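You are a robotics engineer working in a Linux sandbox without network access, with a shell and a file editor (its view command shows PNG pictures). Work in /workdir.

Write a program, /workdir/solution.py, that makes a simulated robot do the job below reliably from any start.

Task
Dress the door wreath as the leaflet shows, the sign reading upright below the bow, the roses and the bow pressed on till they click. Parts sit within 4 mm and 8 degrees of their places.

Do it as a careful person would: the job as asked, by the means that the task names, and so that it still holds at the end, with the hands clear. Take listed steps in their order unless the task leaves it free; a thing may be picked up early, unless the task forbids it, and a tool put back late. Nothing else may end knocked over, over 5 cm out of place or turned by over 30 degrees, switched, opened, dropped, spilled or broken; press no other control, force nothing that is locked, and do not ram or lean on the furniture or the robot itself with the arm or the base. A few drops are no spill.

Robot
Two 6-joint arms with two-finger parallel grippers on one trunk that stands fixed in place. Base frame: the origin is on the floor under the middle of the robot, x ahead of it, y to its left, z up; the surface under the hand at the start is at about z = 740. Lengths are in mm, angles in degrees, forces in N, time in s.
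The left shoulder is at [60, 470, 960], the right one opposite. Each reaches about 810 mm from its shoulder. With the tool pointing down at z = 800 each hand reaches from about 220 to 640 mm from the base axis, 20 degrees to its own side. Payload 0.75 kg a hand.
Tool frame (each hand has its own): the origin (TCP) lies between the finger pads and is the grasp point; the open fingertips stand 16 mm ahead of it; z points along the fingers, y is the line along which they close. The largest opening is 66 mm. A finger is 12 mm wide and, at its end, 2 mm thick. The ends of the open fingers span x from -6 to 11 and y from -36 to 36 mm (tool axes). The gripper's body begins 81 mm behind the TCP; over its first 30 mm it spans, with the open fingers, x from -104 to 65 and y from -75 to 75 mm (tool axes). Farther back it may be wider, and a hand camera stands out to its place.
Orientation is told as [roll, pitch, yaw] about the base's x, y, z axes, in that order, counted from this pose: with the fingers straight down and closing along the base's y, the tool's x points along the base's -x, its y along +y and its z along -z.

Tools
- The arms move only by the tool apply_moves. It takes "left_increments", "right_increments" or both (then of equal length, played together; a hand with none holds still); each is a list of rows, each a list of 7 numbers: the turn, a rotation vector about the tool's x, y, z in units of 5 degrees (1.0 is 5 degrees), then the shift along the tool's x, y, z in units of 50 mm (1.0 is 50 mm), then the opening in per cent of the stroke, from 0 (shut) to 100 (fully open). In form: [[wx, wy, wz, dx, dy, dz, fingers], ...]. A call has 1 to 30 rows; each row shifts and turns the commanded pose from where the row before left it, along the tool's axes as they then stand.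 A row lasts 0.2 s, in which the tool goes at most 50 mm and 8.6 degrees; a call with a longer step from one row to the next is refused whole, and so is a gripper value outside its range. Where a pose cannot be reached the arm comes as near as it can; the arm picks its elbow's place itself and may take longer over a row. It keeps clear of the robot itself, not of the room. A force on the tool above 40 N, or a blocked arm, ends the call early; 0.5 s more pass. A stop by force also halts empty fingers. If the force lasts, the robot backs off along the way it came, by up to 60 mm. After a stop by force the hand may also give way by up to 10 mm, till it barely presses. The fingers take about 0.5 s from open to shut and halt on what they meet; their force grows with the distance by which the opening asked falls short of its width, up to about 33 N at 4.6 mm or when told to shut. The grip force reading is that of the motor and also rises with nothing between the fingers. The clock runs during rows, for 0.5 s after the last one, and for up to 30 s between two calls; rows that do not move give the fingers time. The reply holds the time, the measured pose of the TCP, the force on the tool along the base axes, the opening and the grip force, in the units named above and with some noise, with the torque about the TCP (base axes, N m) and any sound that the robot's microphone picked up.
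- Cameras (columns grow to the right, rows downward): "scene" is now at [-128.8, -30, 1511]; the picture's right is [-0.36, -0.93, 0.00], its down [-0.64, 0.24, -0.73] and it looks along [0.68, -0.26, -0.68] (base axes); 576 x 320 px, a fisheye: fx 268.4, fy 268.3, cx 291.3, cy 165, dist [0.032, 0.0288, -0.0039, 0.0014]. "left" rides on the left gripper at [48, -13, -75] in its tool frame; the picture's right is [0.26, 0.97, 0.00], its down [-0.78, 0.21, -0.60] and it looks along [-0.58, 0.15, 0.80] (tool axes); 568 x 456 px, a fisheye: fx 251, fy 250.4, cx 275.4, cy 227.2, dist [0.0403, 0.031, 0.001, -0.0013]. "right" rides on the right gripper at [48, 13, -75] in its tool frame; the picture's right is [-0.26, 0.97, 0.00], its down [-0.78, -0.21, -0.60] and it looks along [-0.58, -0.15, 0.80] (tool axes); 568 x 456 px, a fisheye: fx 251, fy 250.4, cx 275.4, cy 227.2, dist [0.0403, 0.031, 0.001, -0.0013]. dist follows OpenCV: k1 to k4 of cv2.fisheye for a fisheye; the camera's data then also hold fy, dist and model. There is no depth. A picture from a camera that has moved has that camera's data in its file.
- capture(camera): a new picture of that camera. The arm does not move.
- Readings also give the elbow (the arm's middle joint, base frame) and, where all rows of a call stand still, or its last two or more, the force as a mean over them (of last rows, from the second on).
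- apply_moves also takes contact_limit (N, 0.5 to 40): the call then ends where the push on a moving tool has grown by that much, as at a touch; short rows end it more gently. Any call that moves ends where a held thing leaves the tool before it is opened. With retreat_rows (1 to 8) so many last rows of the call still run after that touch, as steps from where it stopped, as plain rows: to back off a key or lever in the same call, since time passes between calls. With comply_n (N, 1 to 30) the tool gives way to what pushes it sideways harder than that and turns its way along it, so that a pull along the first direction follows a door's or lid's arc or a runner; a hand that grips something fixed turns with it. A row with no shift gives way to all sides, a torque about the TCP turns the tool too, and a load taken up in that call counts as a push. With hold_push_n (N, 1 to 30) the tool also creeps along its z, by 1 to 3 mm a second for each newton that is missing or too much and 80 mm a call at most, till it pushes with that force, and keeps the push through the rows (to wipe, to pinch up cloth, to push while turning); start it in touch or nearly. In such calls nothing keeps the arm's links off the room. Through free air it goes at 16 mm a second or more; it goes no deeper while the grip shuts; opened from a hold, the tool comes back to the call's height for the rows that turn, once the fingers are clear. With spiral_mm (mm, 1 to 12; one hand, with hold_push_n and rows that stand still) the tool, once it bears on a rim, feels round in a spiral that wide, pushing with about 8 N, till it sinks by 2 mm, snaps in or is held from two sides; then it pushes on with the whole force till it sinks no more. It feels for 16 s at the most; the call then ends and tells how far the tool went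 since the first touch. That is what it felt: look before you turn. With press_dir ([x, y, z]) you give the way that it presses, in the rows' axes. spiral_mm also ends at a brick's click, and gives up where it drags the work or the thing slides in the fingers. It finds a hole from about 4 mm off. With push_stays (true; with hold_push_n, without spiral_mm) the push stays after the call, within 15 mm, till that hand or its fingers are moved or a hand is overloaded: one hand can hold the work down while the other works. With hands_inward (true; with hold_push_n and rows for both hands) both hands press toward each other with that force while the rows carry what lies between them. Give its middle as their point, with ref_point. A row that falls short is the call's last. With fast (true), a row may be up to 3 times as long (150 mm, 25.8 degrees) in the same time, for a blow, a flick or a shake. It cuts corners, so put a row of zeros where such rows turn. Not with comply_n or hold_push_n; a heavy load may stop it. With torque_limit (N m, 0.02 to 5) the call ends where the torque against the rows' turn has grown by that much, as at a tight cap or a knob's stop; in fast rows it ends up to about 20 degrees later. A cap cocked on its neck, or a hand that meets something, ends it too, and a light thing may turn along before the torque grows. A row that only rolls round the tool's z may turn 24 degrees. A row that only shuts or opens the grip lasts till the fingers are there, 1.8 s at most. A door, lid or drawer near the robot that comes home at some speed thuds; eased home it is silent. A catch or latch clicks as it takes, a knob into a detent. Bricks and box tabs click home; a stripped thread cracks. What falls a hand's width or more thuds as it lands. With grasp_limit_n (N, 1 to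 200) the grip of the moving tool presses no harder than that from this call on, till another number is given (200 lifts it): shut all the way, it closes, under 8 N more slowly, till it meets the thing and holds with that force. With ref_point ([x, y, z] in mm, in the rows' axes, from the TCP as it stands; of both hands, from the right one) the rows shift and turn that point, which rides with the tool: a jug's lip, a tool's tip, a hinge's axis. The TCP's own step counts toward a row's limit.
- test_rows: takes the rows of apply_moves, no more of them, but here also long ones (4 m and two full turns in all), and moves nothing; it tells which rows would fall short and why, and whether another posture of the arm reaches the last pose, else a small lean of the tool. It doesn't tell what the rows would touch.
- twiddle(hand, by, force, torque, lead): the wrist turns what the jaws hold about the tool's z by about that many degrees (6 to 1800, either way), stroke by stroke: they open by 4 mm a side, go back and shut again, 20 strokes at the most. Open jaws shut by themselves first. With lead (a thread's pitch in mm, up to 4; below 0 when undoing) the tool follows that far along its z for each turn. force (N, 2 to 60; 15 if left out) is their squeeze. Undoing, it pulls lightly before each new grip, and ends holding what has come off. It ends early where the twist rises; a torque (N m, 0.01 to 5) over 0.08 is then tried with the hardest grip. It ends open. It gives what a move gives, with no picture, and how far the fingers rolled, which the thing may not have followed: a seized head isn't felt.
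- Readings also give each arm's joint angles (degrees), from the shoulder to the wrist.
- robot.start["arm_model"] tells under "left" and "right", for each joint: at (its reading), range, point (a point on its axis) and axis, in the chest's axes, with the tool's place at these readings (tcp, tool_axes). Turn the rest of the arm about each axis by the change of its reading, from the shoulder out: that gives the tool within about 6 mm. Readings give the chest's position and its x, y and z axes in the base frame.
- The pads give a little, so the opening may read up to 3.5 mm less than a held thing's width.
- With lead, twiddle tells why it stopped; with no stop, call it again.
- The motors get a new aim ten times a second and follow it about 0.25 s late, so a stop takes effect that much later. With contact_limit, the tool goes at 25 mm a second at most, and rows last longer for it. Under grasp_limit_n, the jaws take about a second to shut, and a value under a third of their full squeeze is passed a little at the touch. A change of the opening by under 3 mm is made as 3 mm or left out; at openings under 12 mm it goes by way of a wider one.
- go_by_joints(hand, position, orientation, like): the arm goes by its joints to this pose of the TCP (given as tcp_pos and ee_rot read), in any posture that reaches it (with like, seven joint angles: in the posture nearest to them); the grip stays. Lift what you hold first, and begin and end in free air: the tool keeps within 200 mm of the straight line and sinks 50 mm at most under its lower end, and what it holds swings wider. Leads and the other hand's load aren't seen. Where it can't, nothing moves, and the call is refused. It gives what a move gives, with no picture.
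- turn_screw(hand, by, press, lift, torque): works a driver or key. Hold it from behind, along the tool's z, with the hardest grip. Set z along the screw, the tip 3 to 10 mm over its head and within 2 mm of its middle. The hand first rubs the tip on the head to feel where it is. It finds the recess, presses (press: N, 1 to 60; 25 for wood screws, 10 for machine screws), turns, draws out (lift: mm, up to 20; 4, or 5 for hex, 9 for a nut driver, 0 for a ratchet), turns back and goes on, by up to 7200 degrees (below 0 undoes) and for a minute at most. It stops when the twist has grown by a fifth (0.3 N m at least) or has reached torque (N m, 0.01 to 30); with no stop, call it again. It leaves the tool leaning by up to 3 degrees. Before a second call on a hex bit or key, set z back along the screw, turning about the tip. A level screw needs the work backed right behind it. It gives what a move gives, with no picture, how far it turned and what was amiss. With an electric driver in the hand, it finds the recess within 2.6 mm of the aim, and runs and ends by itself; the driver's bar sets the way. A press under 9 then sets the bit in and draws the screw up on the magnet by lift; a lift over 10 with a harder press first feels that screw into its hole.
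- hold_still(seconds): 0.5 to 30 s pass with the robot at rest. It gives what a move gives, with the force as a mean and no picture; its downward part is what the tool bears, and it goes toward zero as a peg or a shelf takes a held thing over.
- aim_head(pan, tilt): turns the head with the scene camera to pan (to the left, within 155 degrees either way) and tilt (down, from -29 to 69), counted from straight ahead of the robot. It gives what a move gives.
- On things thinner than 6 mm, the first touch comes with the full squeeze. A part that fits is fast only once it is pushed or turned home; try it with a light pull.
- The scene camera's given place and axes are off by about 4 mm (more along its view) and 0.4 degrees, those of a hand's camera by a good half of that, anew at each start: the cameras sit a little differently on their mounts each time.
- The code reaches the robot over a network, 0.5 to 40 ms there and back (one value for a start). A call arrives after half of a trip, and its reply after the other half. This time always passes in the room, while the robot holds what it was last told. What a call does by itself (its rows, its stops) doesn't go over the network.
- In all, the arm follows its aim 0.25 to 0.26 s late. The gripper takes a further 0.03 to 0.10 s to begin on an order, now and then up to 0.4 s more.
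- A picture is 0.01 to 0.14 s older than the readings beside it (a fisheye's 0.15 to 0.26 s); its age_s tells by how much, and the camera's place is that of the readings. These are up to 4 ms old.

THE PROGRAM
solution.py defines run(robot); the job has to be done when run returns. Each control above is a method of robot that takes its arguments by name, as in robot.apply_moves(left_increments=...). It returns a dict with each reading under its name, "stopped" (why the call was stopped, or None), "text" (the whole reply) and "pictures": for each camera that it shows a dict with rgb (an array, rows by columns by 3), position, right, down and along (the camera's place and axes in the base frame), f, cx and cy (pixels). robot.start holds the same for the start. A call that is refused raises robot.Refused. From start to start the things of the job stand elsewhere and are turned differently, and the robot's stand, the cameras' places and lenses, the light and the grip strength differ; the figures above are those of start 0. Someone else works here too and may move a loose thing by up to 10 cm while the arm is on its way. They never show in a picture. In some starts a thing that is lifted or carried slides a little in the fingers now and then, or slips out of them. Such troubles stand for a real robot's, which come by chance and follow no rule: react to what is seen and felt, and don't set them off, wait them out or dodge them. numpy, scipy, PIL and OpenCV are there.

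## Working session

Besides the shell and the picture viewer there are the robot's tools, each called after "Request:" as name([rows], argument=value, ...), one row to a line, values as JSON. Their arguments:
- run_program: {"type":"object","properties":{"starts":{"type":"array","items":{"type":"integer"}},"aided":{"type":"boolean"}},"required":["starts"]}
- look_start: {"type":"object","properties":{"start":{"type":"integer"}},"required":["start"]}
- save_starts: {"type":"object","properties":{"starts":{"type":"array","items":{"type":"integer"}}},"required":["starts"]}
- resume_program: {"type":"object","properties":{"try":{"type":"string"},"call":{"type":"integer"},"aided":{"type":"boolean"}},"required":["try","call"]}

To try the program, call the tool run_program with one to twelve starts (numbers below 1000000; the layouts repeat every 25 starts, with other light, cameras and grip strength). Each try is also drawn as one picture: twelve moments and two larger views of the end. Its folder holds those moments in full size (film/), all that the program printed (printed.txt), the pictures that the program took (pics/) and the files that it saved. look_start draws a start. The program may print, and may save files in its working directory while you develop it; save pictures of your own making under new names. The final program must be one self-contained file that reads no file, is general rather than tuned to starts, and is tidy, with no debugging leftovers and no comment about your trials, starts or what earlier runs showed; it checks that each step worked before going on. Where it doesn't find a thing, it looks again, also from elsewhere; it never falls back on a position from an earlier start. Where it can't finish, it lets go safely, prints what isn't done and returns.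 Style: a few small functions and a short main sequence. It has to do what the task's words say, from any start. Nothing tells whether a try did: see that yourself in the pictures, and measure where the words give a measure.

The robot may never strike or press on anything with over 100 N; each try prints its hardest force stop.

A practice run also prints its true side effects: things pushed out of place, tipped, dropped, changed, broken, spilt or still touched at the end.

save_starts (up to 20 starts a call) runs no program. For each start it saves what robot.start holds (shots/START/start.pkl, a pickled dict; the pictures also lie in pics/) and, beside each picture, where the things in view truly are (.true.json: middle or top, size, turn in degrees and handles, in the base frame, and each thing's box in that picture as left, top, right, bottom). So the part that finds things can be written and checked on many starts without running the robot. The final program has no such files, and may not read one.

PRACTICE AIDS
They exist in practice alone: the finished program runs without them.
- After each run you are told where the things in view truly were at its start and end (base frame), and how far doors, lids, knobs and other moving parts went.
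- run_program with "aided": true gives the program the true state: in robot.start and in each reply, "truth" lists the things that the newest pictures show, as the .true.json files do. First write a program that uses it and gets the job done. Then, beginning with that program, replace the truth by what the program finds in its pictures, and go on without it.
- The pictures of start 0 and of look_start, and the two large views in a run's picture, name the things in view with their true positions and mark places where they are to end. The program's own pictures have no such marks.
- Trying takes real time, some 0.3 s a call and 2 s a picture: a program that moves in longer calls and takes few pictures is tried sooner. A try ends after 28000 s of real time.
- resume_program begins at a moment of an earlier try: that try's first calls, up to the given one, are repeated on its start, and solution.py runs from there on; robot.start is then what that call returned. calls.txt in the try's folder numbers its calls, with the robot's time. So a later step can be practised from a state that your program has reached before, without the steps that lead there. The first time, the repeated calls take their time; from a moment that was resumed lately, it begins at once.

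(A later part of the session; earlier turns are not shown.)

```bash
cd /workdir/dev; ls; wc -l src/*; cat src/a_base.py src/b_view.py
```

```text
aid.py
cal1.py
cal2.py
cal3.py
e1.py
e10.py
e11.py
e12.py
e13.py
e2.py
e3.py
e4.py
e5.py
e6.py
e7.py
e8.py
e9.py
edge.py
fing.py
fing2.py
fr1.py
fr2.py
fr3.py
fr4.py
geo.py
head0.py
leaf.py
lib.py
mk.sh
mont.py
n.sh
plot.py
show.py
src
t1.py
t2.py
tries.py
truths.py
view.py
  280 src/a_base.py
  156 src/b_view.py
   83 src/c_fit.py
  118 src/d_kinds.py
   99 src/e_ring.py
   89 src/f_find.py
  113 src/g_plan.py
  155 src/h_bench.py
  216 src/i_moves.py
  101 src/j_main.py
   64 src/x_log.py
 1474 total
"""Dress the door wreath: find each part with the hand cameras and set it on its peg, in the leaflet's order."""
from contextlib import suppress
from copy import copy
from dataclasses import dataclass
from itertools import chain

import cv2
import numpy as np
from scipy.optimize import least_squares
from scipy.spatial.transform import Rotation

TABLE, BOARD, DISC, PEG_TOP, SAFE = 740.0, 749.0, 775.0, 796.0, 895.0
UP = np.array([0.0, 0.0, 1.0])


class Trouble(Exception):
    """A step that did not work out."""


# ---------------------------------------------------------------- geometry
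# Poses are 4x4 matrices in mm; most of these helpers also take stacks of them.

def turn(axis, degrees):
    """Pose that turns about the x, y or z axis."""
    c, s = np.cos(np.radians(degrees)), np.sin(np.radians(degrees))
    i, j = {"x": (1, 2), "y": (2, 0), "z": (0, 1)}[axis]
    pose = np.zeros(np.shape(c) + (4, 4)) + np.eye(4)
    pose[..., i, i], pose[..., i, j], pose[..., j, i], pose[..., j, j] = c, -s, s, c
    return pose


def shift(vector, rotvec=None):
    """Pose from a position and an optional rotation vector in degrees."""
    pose = np.zeros(np.shape(vector)[:-1] + (4, 4)) + np.eye(4)
    pose[..., :3, 3] = vector
    if rotvec is not None:
        pose[:3, :3] = cv2.Rodrigues(np.radians(np.asarray(rotvec, float)))[0]
    return pose


def apply(pose, points):
    offset = pose[..., None, :3, 3] if pose.ndim > 2 and np.ndim(points) > 1 else pose[..., :3, 3]
    return np.asarray(points, float) @ np.swapaxes(pose[..., :3, :3], -1, -2) + offset


def inverse(pose):
    return np.linalg.inv(pose)


def rotvec(pose):
    return Rotation.from_matrix(pose[:3, :3]).as_rotvec(degrees=True)


def norm(vector):
    return np.sqrt(np.einsum("...i,...i", vector, vector))


def ramp(value, low, high):
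    return np.clip((value - low) / (high - low), 0, 1)


def arccos(value):
    return np.degrees(np.arccos(np.clip(value, -1, 1)))


def wrap(degrees, period=360):
    return (degrees + period / 2) % period - period / 2


def bearing(vector):
    return np.degrees(np.arctan2(vector[..., 1], vector[..., 0]))


def heading(degrees):
    return turn("z", degrees)[..., :3, 0]


def leaning(position, azimuth, tilt):
    """Tool pose with the fingers leaning from straight down toward an azimuth."""
    return shift(position) @ turn("z", azimuth) @ turn("y", 180 - tilt)


def lathe(profile, sides=24):
    """Points of a solid of revolution given as (radius, height) pairs."""
    return np.concatenate([radius * heading(np.arange(sides) * 360 / sides) + height * UP for radius, height in profile])


def box(xs, ys, zs):
    return np.array([(x, y, z) for x in xs for y in ys for z in zs], float)


# -------------------------------------------------------------------- arms

UPPER_ARM, KINK = np.hypot(60, 300), np.degrees(np.arctan2(60, 300))
LOW = np.array([-170, -100, 24, -170, 12, -172])
HIGH = np.array([170, 68, 170, 170, 122, 172])
SLACK = np.array([0.09, 0.82, 0.3, 0.05, 0.05, 0.05])  # degrees by which friction holds a joint back
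DROOP = np.array([0.0, -0.7, 0.1, 0.0, -0.2, 0.0])  # degrees by which a joint is led against gravity
STIFFNESS = np.array([1, 4.5, 3.8, np.inf, 1.5, np.inf])  # N m per degree


class Arm:
    """One arm: kinematics with calibrated errors, and moves that make up for joint friction."""

    def __init__(self, robot, name):
        self.robot, self.name = robot, name
        self.side = 1 if name == "right" else -1
        self.shoulder = np.array([60.0, -470.0 * self.side, 960.0])
        self.errors, self.base = np.zeros(15), np.eye(4)
        self.way, self.opening, self.clicked = np.zeros(6), 100.0, False
        self.load, self.glances = None, []  # the kind of part in the fingers, and the latest views of it
        self.grasped, self.held = None, None  # its pose in the tool's frame: when it was taken, and as it is seen now
        self.read(robot.start)
        self.sent = self.forward(self.joints)
        self.mount = inverse(self.sent) @ camera_pose(robot.start["pictures"][name])

    def forward(self, q):
        pose = shift(self.shoulder) @ turn("z", self.side * q[0]) @ turn("y", q[1]) @ shift([60, 0, 300])
        pose = pose @ turn("y", q[2]) @ shift([0, 0, 300]) @ turn("z", self.side * q[3])
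        return pose @ turn("y", q[4]) @ turn("z", self.side * q[5]) @ shift([0, 0, 200])

    def backward(self, pose):
        """Joint angles of a pose; the elbow comes out straight where it is too far away."""
        wrist = pose[..., :3, 3] - 200 * pose[..., :3, 2] - self.shoulder
        span, azimuth = np.minimum(norm(wrist), UPPER_ARM + 300), bearing(wrist)
        elbow = arccos((span ** 2 - UPPER_ARM ** 2 - 300 ** 2) / (600 * UPPER_ARM)) + KINK
        lift = arccos((span ** 2 + UPPER_ARM ** 2 - 300 ** 2) / (2 * span * UPPER_ARM))
        lean = arccos(wrist[..., 2] / norm(wrist)) - lift - KINK
        hand = turn("y", -lean - elbow) @ turn("z", -azimuth) @ pose
        roll, pitch, spin = bearing(hand[..., 2]), arccos(hand[..., 2, 2]), bearing(hand[..., 2, :2] * [-1, 1])
        return np.stack([self.side * azimuth, lean, elbow, self.side * roll, pitch, self.side * spin], -1)

    def offsets(self, q, errors):
        """True minus read joint angles: encoder offsets and sag under gravity."""
        upper, fore, hand = (np.sin(np.radians(q[..., links].sum(-1) + kink))
                             for links, kink in (([1], KINK), ([1, 2], 0), ([1, 2, 4], 0)))
        sag = np.stack([upper + 0.6 * fore - 1.3, fore - 1, hand], -1) * errors[12:]
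        return errors[:6] + sag @ np.eye(6)[[1, 2, 4]]

    def tool(self, q=None, errors=None):
        """True tool pose at read joint angles."""
        q, errors = self.joints if q is None else q, self.errors if errors is None else errors
        return self.base @ self.forward(q + self.offsets(q, errors))

    def eye(self, q, errors):
        """True pose of the hand camera at read joint angles."""
        return self.tool(q, errors) @ shift(errors[6:9]) @ self.mount @ shift([0, 0, 0], errors[9:12])

    def solve(self, pose):
        """Joint readings at which the tool truly has this pose."""
        q = self.backward(inverse(self.base) @ pose)
        return q - self.offsets(q, self.errors)

    def margin(self, pose):
        """Degrees that are left to the nearest joint limit; below zero the pose is out of reach."""
        q = self.solve(pose)
        return np.minimum(q - LOW, HIGH - q).min(-1)

    def read(self, reply):
        roll, pitch, yaw = reply[self.name + "_ee_rot"]
        pose = shift(reply[self.name + "_tcp_pos"]) @ turn("z", yaw) @ turn("y", pitch) @ turn("x", roll) @ turn("y", 180)
        self.joints, self.width = self.backward(pose), reply[self.name + "_gripper_width"]
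        self.clicked |= "snap" in reply["text"]

    def send(self, commands, pace=40.0, rest=0, **options):
        """Play commanded joint angles at no more than pace mm a row, then some rows at rest."""
        rows = []
        for command in commands:
            last = self.backward(self.sent)
            poses = [self.forward(q) for q in np.linspace(last, command, 5)]
            steps = [inverse(a) @ b for a, b in zip(poses, poses[1:])]
            length = 4 * max(max(norm(step[:3, 3]) / (pace if rows else 45), norm(rotvec(step)) / 7.5) for step in steps)
            for q in np.linspace(last, command, int(length) + 2)[1:]:
                step, self.sent = inverse(self.sent) @ self.forward(q), self.forward(q)
                rows.append([*(rotvec(step) / 5).tolist(), *(step[:3, 3] / 50).tolist(), self.opening])
        rows += [[0, 0, 0, 0, 0, 0, self.opening]] * rest
        for first in range(0, len(rows), 30):
            try:
                reply = self.robot.apply_moves(**{self.name + "_increments": rows[first:first + 30]}, **options)
            except self.robot.Refused as refusal:
                reply = {**self.robot.hold_still(seconds=0.5), "stopped": str(refusal)}
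            self.read(reply)
            if reply["stopped"] or "out of reach" in reply["text"]:
                self.sent, self.way = self.forward(self.joints + DROOP), np.zeros(6)
                raise Trouble(f"the {self.name} arm stopped short: {reply['stopped'] or 'out of reach'}")

    def follow(self, path, pace=40.0, free=True):
        """Go through joint angles, leading each joint by its friction."""
        path, commands = [self.joints, *path], []
        for here, there in zip(path, path[1:]):
            self.way = np.where(abs(there - here) > 0.04, np.sign(there - here), self.way)
            commands += [q + DROOP + SLACK * self.way for q in ([there] if commands else [here, there])]
        self.send(commands, pace)
        if free:
            self.sent = self.forward(commands[-1] + 0.8 * (self.joints - path[-1]))

    def line(self, pose, pace=15.0, free=True):
        """Go to a pose on a straight line; free tells that nothing is touched on the way."""
        start = self.tool()
        step = inverse(start) @ pose
        count = int(max(norm(step[:3, 3]) / 15, norm(rotvec(step)) / 5)) + 1
        shares = np.arange(1, count + 1) / count
        self.follow([self.solve(start @ shift(step[:3, 3] * f, rotvec(step) * f)) for f in shares], pace, free)

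    def settle(self, pose, point, within=0.8):
        """Correct until a point of the tool is where the pose puts it; height counts less."""
        for count in range(8):
            miss = apply(self.tool(), point) - apply(pose, point)
            TRACE("settle", count, miss, only=norm(miss) > 5)
            if norm(miss * [1, 1, 0.4]) < within:
                break
            if miss[2] > max(4.5, 13 - 3 * count):
                self.halt("something is in the way")
            self.follow([self.solve(pose)], 5)

    def halt(self, reason):
        """Stop leading the joints and give up the step."""
        self.way = np.zeros(6)
        self.send([self.joints + DROOP])
        raise Trouble(f"the {self.name} arm stopped short: {reason}")

    def press(self, pose, force):
        """Lead the joints beyond a pose by what it takes to push straight down with a force."""
        q = self.solve(pose)
        levers = np.array([self.forward(q + step)[2, 3] - self.forward(q)[2, 3] for step in np.eye(6) * np.degrees(1e-3)])
        self.send([q + DROOP + SLACK * self.way - force * levers / STIFFNESS], rest=1)

    def seek(self):
        """Sink with a light push; on a peg's tip, feel round till the hole is found."""
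        with suppress(Trouble):
            self.send([], rest=3, hold_push_n=5, spiral_mm=4, press_dir=(-self.tool()[2, :3]).tolist())
        self.sent, self.way = self.forward(self.joints + DROOP), np.zeros(6)

    def holds(self):
        return self.load is not None and self.width > self.load.width / 2

    def raised(self, pose, height=SAFE):
        """The pose at a height that clears the table, drawn in where the arm is too short for it."""
        pose = shift(UP * max(0, height - pose[2, 3])) @ pose
        inward = heading(bearing(self.shoulder - pose[:3, 3]))
        while self.solve(pose)[2] < LOW[2] + 1:
            pose = shift(inward * 3) @ pose
        return pose

    def travel(self, pose):
        """Go to a pose by way of the free air above the table."""
        if self.tool()[2, 3] < SAFE - 10:
            self.line(self.raised(self.tool()), 25)
        path = np.linspace(self.joints, self.solve(self.raised(pose)), 9)[1:]
        self.follow([self.solve(self.raised(self.tool(q), SAFE - 10)) for q in path])
        if pose[2, 3] < SAFE:
            self.line(pose, 25)

    def home(self):
        azimuth = -12 * self.side
        pose = leaning(self.shoulder + 380 * heading(azimuth) + 20 * UP, azimuth, 0)
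        if norm(self.tool()[:3, 3] - pose[:3, 3]) > 20:
            self.travel(pose)

    def fingers(self, width, **options):
        self.opening = float(np.clip(width / 0.66, 0, 100))
        self.send([], rest=1, **options)
        self.send([], rest=2, **options)

    def look(self):
        """A picture from the hand's camera; it also tells how a load now lies in the fingers."""
        self.send([], rest=1)
        picture = self.robot.capture(camera=self.name)["pictures"][self.name]
        view = View(picture, self)
        if self.load:
            if not self.holds():
                raise Trouble(f"the {self.load.name} has slipped out of the fingers")
            glance = View(picture, self, tips=4)
            glance.pose = inverse(glance.tool) @ glance.pose
            self.glances = self.glances[-2:] + [glance]
            self.held = in_hand(self.glances, self.load, self.grasped)
            view.hide(view.tool @ self.held, self.load.solids, 4)
        return view


# ---------------------------------------------------------------- pictures

CELL = 3  # mm that a cell of an overhead image spans
FINGER = [[(x, y, z) for x, z, thick in corners for y in (0, thick)] for corners in (
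    [(11, 16, 2.5), (-1, 16, 2.5), (24, -44, 20), (-11, -63, 24), (24, -63, 24)],
    [(24, -44, 20), (34, -54, 23), (34, -64, 23), (30, -81, 26), (-14, -81, 26), (-11, -63, 24)])]


def finger_solids(width, steps=7):
    """The fingers at an opening, as convex point sets in the tool frame."""
    blend = np.linspace(0, 1, steps)[:, None, None, None]
    solids = [(np.array(part) + [0, width / 2, 0]) * [1, side, 1] for part in FINGER for side in (-1, 1)]
    return [np.unique((solid[:, None] * blend + solid[None] * (1 - blend)).reshape(-1, 3), axis=0) for solid in solids]


def camera_pose(picture):
    pose = shift(picture["position"])
    pose[:3, :3] = Rotation.from_matrix(np.transpose([picture["right"], picture["down"], picture["along"]])).as_matrix()
    return pose


def blur(image, sigma):
    return cv2.GaussianBlur(image.astype(np.float32), (0, 0), sigma)


def sample(image, pixels):
    return cv2.remap(image, np.array(pixels, np.float32, ndmin=3), None, cv2.INTER_LINEAR)


class View:
    """A picture with its lens, the place that it was taken from, and the pixels that nothing hides."""

    def __init__(self, picture, arm=None, tips=16):
        self.focus, self.centre = np.array([picture["f"], picture["fy"]]), np.array([picture["cx"], picture["cy"]])
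        self.dist, self.pose = picture["dist"], camera_pose(picture)
        self.colour, self.layers = blur(picture["rgb"] / 255, 0.6), {}
        rows, columns = np.indices(self.colour.shape[:2])
        self.clear = (np.hypot(columns - self.centre[0], rows - self.centre[1]) < 1.12 * self.focus[0]).astype(np.float32)
        self.clear[:3], self.clear[-3:], self.clear[:, :3], self.clear[:, -3:] = 0, 0, 0, 0
        if arm:
            self.joints = arm.backward(self.pose @ inverse(arm.mount))
            self.tool, self.pose = arm.tool(self.joints), arm.eye(self.joints, arm.errors)
            self.hide(self.tool, [solid[solid[:, 2] <= tips + 0.1] for solid in finger_solids(arm.width)], 6)

    def layer(self, feature):
        """The image that a feature function makes of the picture."""
        if feature not in self.layers:
            self.layers[feature] = feature(self.colour).astype(np.float32)
        return self.layers[feature]

    def hide(self, pose, solids, margin):
        """Leave the pixels of convex solids out of what is measured."""
        for solid in solids:
            hull = cv2.convexHull(np.clip(self.project(apply(pose, solid)), -2000, 2000).astype(np.int32))
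            cv2.fillConvexPoly(self.clear, hull, 0)
            cv2.polylines(self.clear, [hull], True, 0, 2 * margin)

    def lens(self, local):
        """Pixels of points in the camera's frame."""
        radius = np.maximum(norm(local[..., :2]), 1e-9)
        angle = np.arctan2(radius, local[..., 2])
        bent = angle * np.polyval([*self.dist[::-1], 1], angle ** 2)
        return self.centre + self.focus * local[..., :2] * (bent / radius)[..., None]

    def project(self, points):
        return self.lens(apply(inverse(self.pose), points))


def redness(colour):
    red, green, blue = cv2.split(colour)
    return ramp((red - np.maximum(green, blue)) / (red + 0.03), 0.4, 0.6)


def greenness(colour):
    red, green, blue = cv2.split(colour)
    return ramp((green - np.maximum(red, blue)) / (green + 0.06), 0.04, 0.14)


def goldness(colour):
    """Golden, or glaring as satin does."""
    red, green, blue = cv2.split(colour)
    return np.maximum(ramp((green - blue) / (green + 0.03), 0.3, 0.55) * (red > green), ramp(green, 0.75, 0.88))


def warmth(colour):
    red, green, blue = cv2.split(colour)
    return ramp((red - blue) / (red + 0.03), 0.1, 0.25) * (green > blue)


def greyness(colour):
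    return 1 - ramp((colour.max(2) - colour.min(2)) / (colour.max(2) + 0.03), 0.1, 0.45)


def whiteness(colour):
    return colour.min(2) ** 2


def ink(colour):
    """Crimson, as the sign's lettering is."""
    red, green, blue = cv2.split(colour)
    return ramp((red - 2 * green + blue) / (red + 0.03), 0.05, 0.25)


def novelty(colour):
    """How much each pixel stands out from the smooth board or table around it."""
    root = np.sqrt(colour)
    return ramp(norm(root - cv2.medianBlur((root * 255).astype(np.uint8), 17) / 255), 0.02, 0.07)


def petals(colour):
    """Grey and finely figured, as the white roses are."""
    figured = cv2.morphologyEx(novelty(colour).astype(np.float32), cv2.MORPH_CLOSE, np.ones((7, 7)))
    return figured * (0.4 + 0.6 * greyness(colour)) * (1 - redness(colour))


def ribbon(colour):
    """Golden and finely figured, as the bow is."""
    return (0.7 * goldness(colour) + 0.3 * warmth(colour)) * (0.3 + 0.7 * novelty(colour))


def grid(centre, half, step=CELL):
    """Places on the level of the centre."""
    x, y = np.meshgrid(*(np.arange(-h, h + step / 2, step) for h in np.broadcast_to(half, 2)), indexing="ij")
    return np.dstack([x, y, 0 * x]) + centre


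def overhead(views, places, *features):
    """Each feature's mean at the places over the views that show them; near views count more."""
    total, weights = np.zeros((len(features),) + places.shape[:2]), 0.05
    for view in views:
        pixels = view.project(places)
        weight = sample(view.clear, pixels) * np.minimum((350 / norm(places - view.pose[:3, 3])) ** 3, 1)
        total, weights = total + [weight * sample(view.layer(feature), pixels) for feature in features], weights + weight
    return total / weights


def mean_over(image, kernel):
    return cv2.filter2D(image, -1, kernel / kernel.sum(), borderType=cv2.BORDER_CONSTANT)


def around(image, outer, inner=0):
    """Mean of an overhead image over a disc or a ring around each cell."""
    radius = norm(grid([0, 0, 0], outer // CELL * CELL))
    return mean_over(image, (radius <= outer) & (radius >= inner))


def oblong(image, half, yaw):
    """Mean of an overhead image over a turned rectangle around each cell."""
    places = apply(turn("z", -yaw), grid([0, 0, 0], norm(half) // CELL * CELL))
    return mean_over(image, (abs(places[..., :2]) <= half).all(2))


def peak(places, score):
    return places.reshape(-1, 3)[score.argmax()], score.max()
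```

```bash
cd /workdir/dev; cat src/i_moves.py src/j_main.py src/x_log.py
```

```text
# ---------------------------------------------------------------- handling

GRIP_FORCE = 20
SEARCH = [(0, 0), (2.5, 0), (-2.5, 0), (0, 2.5), (0, -2.5), (5, 0), (-5, 0)]  # mm along and across the line of sight


def lifted(pose, height):
    return shift(height * UP) @ pose


def grab(arm, kind, tool):
    """Come down from above a tool pose and close the fingers on a part."""
    tips = (5, 0, 16)
    arm.settle(lifted(tool, HOVER), tips, 1.5)
    arm.line(tool, 10, free=False)
    arm.settle(tool, tips, 1.2)
    arm.fingers(0, grasp_limit_n=GRIP_FORCE)
    TRACE("grab", kind.name, arm.width, apply(arm.tool(), tips) - apply(tool, tips), arm.joints)
    if abs(arm.width - kind.width) > 3 + kind.width / 10:
        raise Trouble(f"the fingers did not close on the {kind.name} as they should")


def release(arm, kind):
    """Open the fingers and rise clear of what they held."""
    arm.fingers(min(arm.width + 8, 66))
    arm.load = None
    arm.fingers(opening(kind))
    arm.line(arm.raised(arm.tool(), arm.tool()[2, 3] + HOVER), 10)


def pick(bench, arm, kind, pose, reach, grasp):
    """Take a loose part; reach is the tool's pose in the part's frame, grasp what it is once the part has straightened."""
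    bench.use(arm).fingers(opening(kind))
    arm.travel(lifted(pose @ reach, HOVER))
    view = arm.look()
    seen, score = refine([view], kind.solids, kind.feature, pose, [2, 2, 1, 1, 1, 2], (12, 8, 5, 3), shift(middle_of(kind, pose)))
    TRACE("last look", kind.name, round(score, 2), (seen - pose)[:3, 3], draw=([view], kind, seen), part=(kind, seen))
    if score < FAINT:
        raise Trouble(f"the {kind.name} is no longer where it was")
    grab(arm, kind, seen @ reach)
    bench.forget(kind, pose)
    arm.load, arm.glances, arm.clicked = kind, [], False
    arm.held = arm.grasped = squeezed(kind, inverse(arm.tool()) @ seen, grasp)
    arm.line(arm.raised(arm.tool(), arm.tool()[2, 3] + HOVER), 10, free=False)
    arm.look()


def steer(arm, goal, within=0.8):
    """Bring the held part to a pose through free air."""
    arm.line(goal @ inverse(arm.held), 10)
    arm.settle(goal @ inverse(arm.held), arm.held[:3, 3], within)


def sink(arm, goal):
    """Lower the held part toward a pose; how far it stays above it."""
    arm.line(goal @ inverse(arm.held), 5, free=False)
    return (arm.tool() @ arm.held - goal)[2, 3]


def set_down(bench, arm, goal):
    """Put the held part down; a place at which something is in the way is not tried again."""
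    kind = arm.load
    bench.blocked.append([*middle_of(kind, goal)[:2], 30, DISC])
    arm.travel(lifted(goal, HOVER + 15) @ inverse(arm.held))
    arm.look()
    steer(arm, lifted(goal, 8), 1.5)
    if sink(arm, lifted(goal, -1)) < 1.5:
        sink(arm, lifted(goal, -3))
    release(arm, kind)
    bench.blocked.pop()
    bench.sightings.append((kind, goal, 1))


def aim(bench, arm, pegs, like, views):
    """The seat's pose as the newest views show its pegs."""
    views.append(arm.look())
    seat = bench.seat(arm.load, pegs)
    bench.ring, score = refine(views[-2:], bench.bare_pegs(), whiteness, bench.ring, [2, 2, 1, 0.3, 0.3, 1], (8, 5, 3, 3), shift(seat[:3, 3]))
    TRACE("aim", round(score, 2), (bench.seat(arm.load, pegs) - seat)[:3, 3], draw=(views[-1:], bench.bare_pegs(), bench.ring), ring=bench.ring, part=(arm.load, arm.tool() @ arm.held))
    if score < 0.15:
        bench.follow_ring(views[-1:])
    return bench.seat(arm.load, pegs) @ like


def press_home(arm, seat):
    """Press harder and harder till the part clicks; stop where it sinks past its seat."""
    for force in (10, 14, 18, 22, 25):
        if not arm.clicked and (arm.tool() @ arm.held - seat)[2, 3] > -3.5:
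            arm.press(seat @ inverse(arm.held), force)
            TRACE("press", force, arm.clicked, (arm.tool() @ arm.held - seat)[:3, 3])
    arm.follow([arm.joints], free=False)
    return arm.clicked


def slide_home(arm, seat):
    """Lower a part down its peg; where it catches on the peg's shoulder, try again a little to one side."""
    for angle in range(0, 450, 90):
        lag = sink(arm, shift(1.5 * (angle > 0) * heading(angle) - 0.5 * UP) @ seat)
        TRACE("slide", angle, (arm.tool() @ arm.held - seat)[:3, 3])
        if lag < 4.5:
            return True
        sink(arm, shift(1.5 * heading(angle + 90) + 14 * UP) @ seat)
    return False


def thread(bench, arm, pegs, like):
    """Lower the held part onto its pegs, feeling round where it lands on their tips; tells whether it went home."""
    kind = arm.load
    clearance = PEG_TOP - DISC - 11.5 * kind.clicks
    arm.travel(arm.raised(bench.seat(kind, pegs) @ like @ inverse(arm.held)))
    views = [arm.look()]
    bench.follow_ring(views, strict=False)
    for along, across in SEARCH:
        steer(arm, lifted(bench.seat(kind, pegs) @ like, clearance + 9), 2)
        seat = aim(bench, arm, pegs, like, views)
        sight = bearing(seat[:3, 3] - views[-1].pose[:3, 3])
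        seat = shift(along * heading(sight) + across * heading(sight + 90)) @ seat
        steer(arm, lifted(seat, clearance + 5))
        TRACE("hover", (arm.tool() @ arm.held - seat)[:3, 3], arm.joints.round(), look=arm, pegs=pegs)
        lag = sink(arm, lifted(seat, clearance - 9.5))
        TRACE("sink", lag)
        if lag < 5.5 and (press_home if kind.clicks else slide_home)(arm, seat):
            return True
        arm.line(lifted(arm.tool(), (seat - arm.tool() @ arm.held)[2, 3] + clearance + 9), 5, free=False)
    return False


def put_back(bench, arm):
    """Set the held part down on a free patch, upright if the arm can."""
    arm.line(arm.raised(arm.tool()), 15, free=False)
    goals = [(pose, extra) for attitude, extra in ((np.eye(4), 0), (arm.tool() @ arm.held, 5))
             for pose in resting_places(bench, arm.load, attitude, arm.shoulder * [7, 0.5, 0.8])]
    index, like, cost = best_goal(bench, arm, goals)
    TRACE("put back", index, round(cost, 1), goals[index][0][:3, 3])
    set_down(bench, arm, goals[index][0] @ like)


def let_go(bench):
    """Set down what a hand still holds, open the fingers and raise the hands."""
    for arm in bench.arms:
        for _ in range(3):
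            if arm.load and arm.width > arm.load.width / 2 and not arm.clicked:
                with suppress(Trouble):
                    put_back(bench, arm)
        arm.load = None
        with suppress(Trouble):
            arm.fingers(min(arm.width + 20, 66))
            arm.travel(arm.raised(arm.tool()))


def carry(bench, kind, pose, goals_by_preference):
    """Pick a part up for the first list of (goal, cost) that it can be brought to; the arm and that list."""
    goals = []
    for more in goals_by_preference:
        goals = goals + more
        arm, reach, grasp, cost = best_grasp(bench, kind, pose, goals) if goals else (None, None, None, np.inf)
        TRACE("plan", kind.name, len(goals), arm and arm.name, round(cost, 1))
        if cost < HARD:
            pick(bench, arm, kind, pose, reach, grasp)
            return arm, goals
    raise Trouble(f"the {kind.name} is out of reach")


def move_aside(bench, kind, guess, keep_off):
    pose = bench.inspect(kind, guess)
    if pose is not None:
        near = bench.nearest_arm(pose[:3, 3]).shoulder * [7, 0.5, 0.8]
        arm, goals = carry(bench, kind, pose, ([(goal, 0) for goal in resting_places(bench, kind, attitude, near, keep_off)]
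                                               for attitude in (np.eye(4), pose)))
        index, like, _ = best_goal(bench, arm, goals)
        set_down(bench, arm, goals[index][0] @ like)


def pull(bench, peg, step):
    """Slide the ring by one of its pegs, or by the rose on it."""
    rose = [(kind, seat_on_ring(kind, pegs)) for kind, pegs in bench.placed if kind.clicks and peg in pegs]
    kind, local = rose[0] if rose else (PEG, shift(PEGS[peg]))
    handle, moved = bench.ring @ local, copy(bench)
    moved.ring = shift(step) @ bench.ring
    arm, cost = min(((arm, table(bench, arm, kind, handle) + table(moved, arm, kind, shift(step) @ handle)) for arm in bench.arms),
                    key=lambda option: option[1].min())
    TRACE("pull", peg, step, arm.name, cost.min())
    if cost.min() > HARD:
        raise Trouble("the ring is out of reach")
    grasp = local @ grasps(kind).reshape(-1, 4, 4)[cost.argmin()]
    bench.use(arm).fingers(opening(kind))
    arm.travel(arm.raised(bench.ring @ grasp))
    bench.follow_ring([arm.look()])
    arm.line(lifted(bench.ring @ grasp, HOVER))
    grab(arm, kind, bench.ring @ grasp)
    arm.line(shift(step) @ arm.tool(), 6, free=False)
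    bench.ring = shift(step) @ bench.ring
    release(arm, kind)
    bench.follow_ring(close_views(arm, bench.ring[:3, 3], 230))


def draw_ring(bench, toward, reluctance=40):
    """Slide the ring over the free middle of the board toward a place; loose parts in its way are moved first."""
    for _ in range(3):
        legs, centre = [], bench.ring[:3, 3]
        for peg in range(2, 7):
            for length in range(15, 140, 5):
                step = length * heading(yaw_of(bench.ring) + 45 * peg)
                sweep = np.array([[*(centre + share * step)[:2], 126, DISC] for share in (0.4, 0.7, 1)])
                x, y, _ = apply(inverse(bench.board), centre + step)
                blockers = [part for part in bench.loose() if (gaps(cylinders([part]), sweep) < cylinders([part])[:, 2]).any()]
                gain = norm(centre[:2] - toward) - norm((centre + step)[:2] - toward)
                legs += [(peg, step, sweep, blockers, gain - reluctance * len(blockers))] * bool(x > -75 and abs(y) < 58)
        peg, step, sweep, blockers, gain = best(legs + [(None, None, None, None, 12)])
        if peg is None:
            return
        for kind, pose in blockers:
            move_aside(bench, kind, pose, sweep + [0, 0, 20, 0])
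        pull(bench, peg, step)


# ------------------------------------------------------------------ the job

def find(bench, kind, attempt):
    """The pose of a loose part of a kind; both hands look, and from other places, where the first look fails."""
    likely = [bench.nearest_arm(pose[:3, 3]) for pose, score in bench.candidates(kind)[:1] if score > SURE]
    for again, arms in enumerate((likely, bench.arms, bench.arms)):
        for arm in arms:
            bench.survey(arm, attempt + again)
        sure = [pose for other, pose in bench.loose() if other is kind]
        sure.sort(key=lambda pose: norm(pose[:3, 3] - bench.ring[:3, 3]))
        first = attempt % max(len(sure), 1)
        for guess in sure[first:] + sure[:first] + [pose for pose, _ in bench.candidates(kind)[len(sure):len(sure) + 2 * again]]:
            pose = bench.inspect(kind, guess)
            if pose is not None:
                return pose
    raise Trouble(f"no loose {kind.name} is in sight")


def bring_within_reach(bench, kind, pegs, attempt):
    """Draw the ring toward the arm on the part's side where the seat is a strain for it."""
    for pose, _ in bench.candidates(kind)[:1]:
        arm = bench.nearest_arm(pose[:3, 3])
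        costs = {arm: onward(bench, arm, kind, bench.seat(kind, pegs)).min() for arm in bench.arms}
        TRACE("reach", kind.name, pegs, arm.name, list(costs.values()))
        if costs[arm] > EASY:
            draw_ring(bench, np.array([300, -120 * arm.side]), 40 if min(costs.values()) < HARD / 2 else 3)


def check_seat(bench, arm, kind, pegs):
    """Where the part is seen after it was let go at its seat, and whether that is well within the bounds."""
    views = close_views(arm, bench.seat(kind, pegs)[:3, 3], 200 if kind is SIGN else 150)
    bench.placed.append((kind, pegs))
    try:
        bench.follow_ring(views)
    finally:
        bench.placed.pop()
    seat = bench.seat(kind, pegs)
    pose, score = best(fitted(kind, views, seat @ turn("z", angle), (8, 5, 3, 3), 2.5)
                       for angle in ([0] if kind.period == 6 or kind is SIGN else [0, -12, 12, -24, 24]))
    error = inverse(seat) @ pose
    TRACE("check", kind.name, round(score, 2), error[:3, 3], round(tilt_of(error), 1), round(wrap(yaw_of(error), kind.period), 1), draw=(views, kind, pose), part=(kind, pose), ring=bench.ring)
    if score < FAINT:
        raise Trouble(f"the {kind.name} is not seen at its place")
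    near = norm(apply(error, 5 * UP) - 5 * UP) < 4 and tilt_of(error) < (15 if kind is LOOP else 7)
    return pose, kind.clicks or near and abs(wrap(yaw_of(error), kind.period)) < 4.5


def advance(bench, kind, pegs, pose):
    """Take a part to its seat, or to a resting place from where it can go on; its pose then, and whether it is seated."""
    seat = bench.seat(kind, pegs)
    options = chain([[(seat, 0)]], (stopovers(bench, kind, attitude, seat) for attitude in (np.eye(4), pose)))
    arm, goals = carry(bench, kind, pose, options)
    index, like, cost = best_goal(bench, arm, goals)
    TRACE("goal", index, round(cost, 1))
    if cost > HARD:
        raise Trouble(f"the {kind.name} lies badly in the fingers")
    if index > 0:
        set_down(bench, arm, goals[index][0] @ like)
        return bench.inspect(kind, goals[index][0] @ like), False
    if not thread(bench, arm, pegs, like):
        raise Trouble(f"the {kind.name} would not go onto its peg")
    release(arm, kind)
    return check_seat(bench, arm, kind, pegs)


def mount(bench, kind, pegs):
    """Fill one seat; tells whether that worked."""
    pose = None
    for attempt in range(10):
        try:
            if pose is None:
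                bring_within_reach(bench, kind, pegs, attempt)
                pose = find(bench, kind, attempt)
            pose, seated = advance(bench, kind, pegs, pose)
            if seated:
                bench.placed.append((kind, pegs))
                return True
        except Trouble as trouble:
            TRACE("TROUBLE", trouble)
            pose = None
            let_go(bench)
    return False


def main(robot):
    bench = Bench(robot)
    KEEP["bench"] = bench
    get_bearings(bench)
    try:
        draw_ring(bench, np.array([330, 0]))
    except Trouble as trouble:
        TRACE("TROUBLE", trouble)
        let_go(bench)
    for kind in LEAFLET_ORDER:
        for pegs in kind.seats:
            if not mount(bench, kind, pegs):
                print("not done:", kind.name, pegs)
                return
    for arm in bench.arms:
        arm.home()
    print("done")


# ---- development logging
import pickle, time, traceback, os
LOG=[]; KEEP={}; STATE={'n':0,'truth':[],'img':0,'t0':time.time(),'caps':0}
np.set_printoptions(precision=1,suppress=True,linewidth=250,legacy='1.25') if np.__version__[0]=='2' else np.set_printoptions(precision=1,suppress=True,linewidth=250)
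def say(*a): print(f'[{STATE["n"]}]',*a,file=open('notes.txt','a'))
KN={'red rose head':RED,'white rose head':WHITE,'leaf rosette':ROSETTE,'gold bow':BOW,'hanging loop':LOOP,'welcome sign':SIGN}
def tpose(t):
    k=KN[t['name']]; off={BOW:[12,0,0],LOOP:[-31.5,0,0],ROSETTE:[0,4.2,0]}.get(k,[0,0,0]); z=t['foot_top_z'][0]
    return shift([*t['centre'][:2],z])@turn('z',t['yaw']+90)@shift(off)
def crop(view,c,half,solids=(),n=240):
    eye=view.pose[:3,3]; d=np.asarray(c,float)-eye; D=norm(d); d/=D
    r=np.cross(d,[0,0,1.] if eye[2]>300 else [-.7,0,-.7]); r/=norm(r); u=np.cross(r,d); a=np.linspace(-half,half,n)
    uv=view.project(c+a[None,:,None]*r-a[:,None,None]*u).astype(np.float32)
    im=cv2.remap((np.clip(view.colour,0,1)*255).astype(np.uint8),uv,None,cv2.INTER_CUBIC)
    if len(solids):
        P,N,_=outline(view.project,solids,4.0); ok=sample(view.clear,view.project(P))[0]>.9; Q=P-eye; Q=Q*(D/np.maximum(Q@d,1e-3))[:,None]
        for x,y in zip((Q@r)[ok],(Q@u)[ok]):
            if abs(x)<half and abs(y)<half: cv2.circle(im,(int(round((x+half)/(2*half)*(n-1))),int(round((half-y)/(2*half)*(n-1)))),1,(0,255,255),-1)
    return im
def TRACE(*a,draw=None,ring=None,part=None,look=None,pegs=None,only=True):
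  if not only: return
  try:
    a=[round(float(x),2) if isinstance(x,(float,np.floating)) else x for x in a]; T=STATE['truth']
    if look is not None and T:
        STATE['spy'].capture(camera=look.name); T=STATE['truth']; R=STATE.get('ring'); b=KEEP['bench']
        if R is not None:
            seat=R@turn('z',45*np.rint((yaw_of(b.ring)-yaw_of(R))/45))@seat_on_ring(look.load,pegs); c=[t for t in T if KN.get(t['name']) is look.load and t['foot_top_z'][0]>790]
            if c: t=min(c,key=lambda t:norm(tpose(t)[:2,3]-seat[:2,3])); a+=['TRUE',(tpose(t)-seat)[:3,3],'tilt',t['tilt'],'yaw',round(wrap(t['yaw']+90-yaw_of(seat),look.load.period))]
    if ring is not None and STATE.get('ring') is not None: a+=['ringerr',(ring-STATE['ring'])[:2,3],round(wrap(yaw_of(ring)-yaw_of(STATE['ring']),45),1)]
    if part is not None:
        c=[t for t in T if KN.get(t['name']) is part[0]]
        if c: t=min(c,key=lambda t:norm(tpose(t)[:3,3]-part[1][:3,3])); a+=['parterr',(part[1]-tpose(t))[:3,3],'T',t['tilt'],'yaw',round(wrap(yaw_of(part[1])-t['yaw']-90,part[0].period))]
    if draw is not None:
        V,k,P=draw; S=[apply(P,s) for s in getattr(k,'solids',k)]; pts=np.concatenate(S); c=(pts.min(0)+pts.max(0))/2; half=max(50,1.15*norm(pts-c).max())
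        os.makedirs('draw',exist_ok=True)
        for v in V[:3]:
            STATE['img']+=1; im=crop(v,c,half,S); cv2.putText(im,f'{STATE["img"]} {a[0]}',(2,12),0,.45,(255,255,0),1); cv2.imwrite(f'draw/{STATE["img"]}.jpg',im[...,::-1])
        a+=[f'#{STATE["img"]}']
    say(*a)
    if a[0]=='TROUBLE': print(STATE['n'],a[1])
  except Exception: say('trace failed',a,traceback.format_exc()[-300:])
class Spy:
    def __init__(s,robot): s.r=robot; s.start=robot.start; s.Refused=robot.Refused
    def __getattr__(s,name):
        def call(**kw):
            r=getattr(s.r,name)(**kw); STATE['n']+=1
            if name=='capture':
                STATE['caps']+=1; STATE['truth']=r.get('truth',[])
                for t in STATE['truth']:
                    if 'vine' in t['name']: STATE['ring']=shift([*t['centre'][:2],DISC])@turn('z',t['yaw']+90)
            h=[l for l in r['text'].split('\n') if 'heard' in l]
            if h or r['stopped']: say('   >>',h,r['stopped'])
            LOG.append((name,kw,{k:v for k,v in r.items() if k!='pictures'})); return r
        return call
def run(robot):
    spy=STATE['spy']=Spy(robot); t=time.time()
    try: main(spy)
    except Exception: say(traceback.format_exc()); print(traceback.format_exc()[-600:])
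    finally:
        say('real time',time.time()-t,'cpu',time.process_time(),'pictures',STATE['caps'])
        pickle.dump(LOG,open('log.pkl','wb'))
        if 'bench' in KEEP: pickle.dump({a.name:(a.errors,a.base,a.mount) for a in KEEP['bench'].arms},open('cal.pkl','wb'))
```

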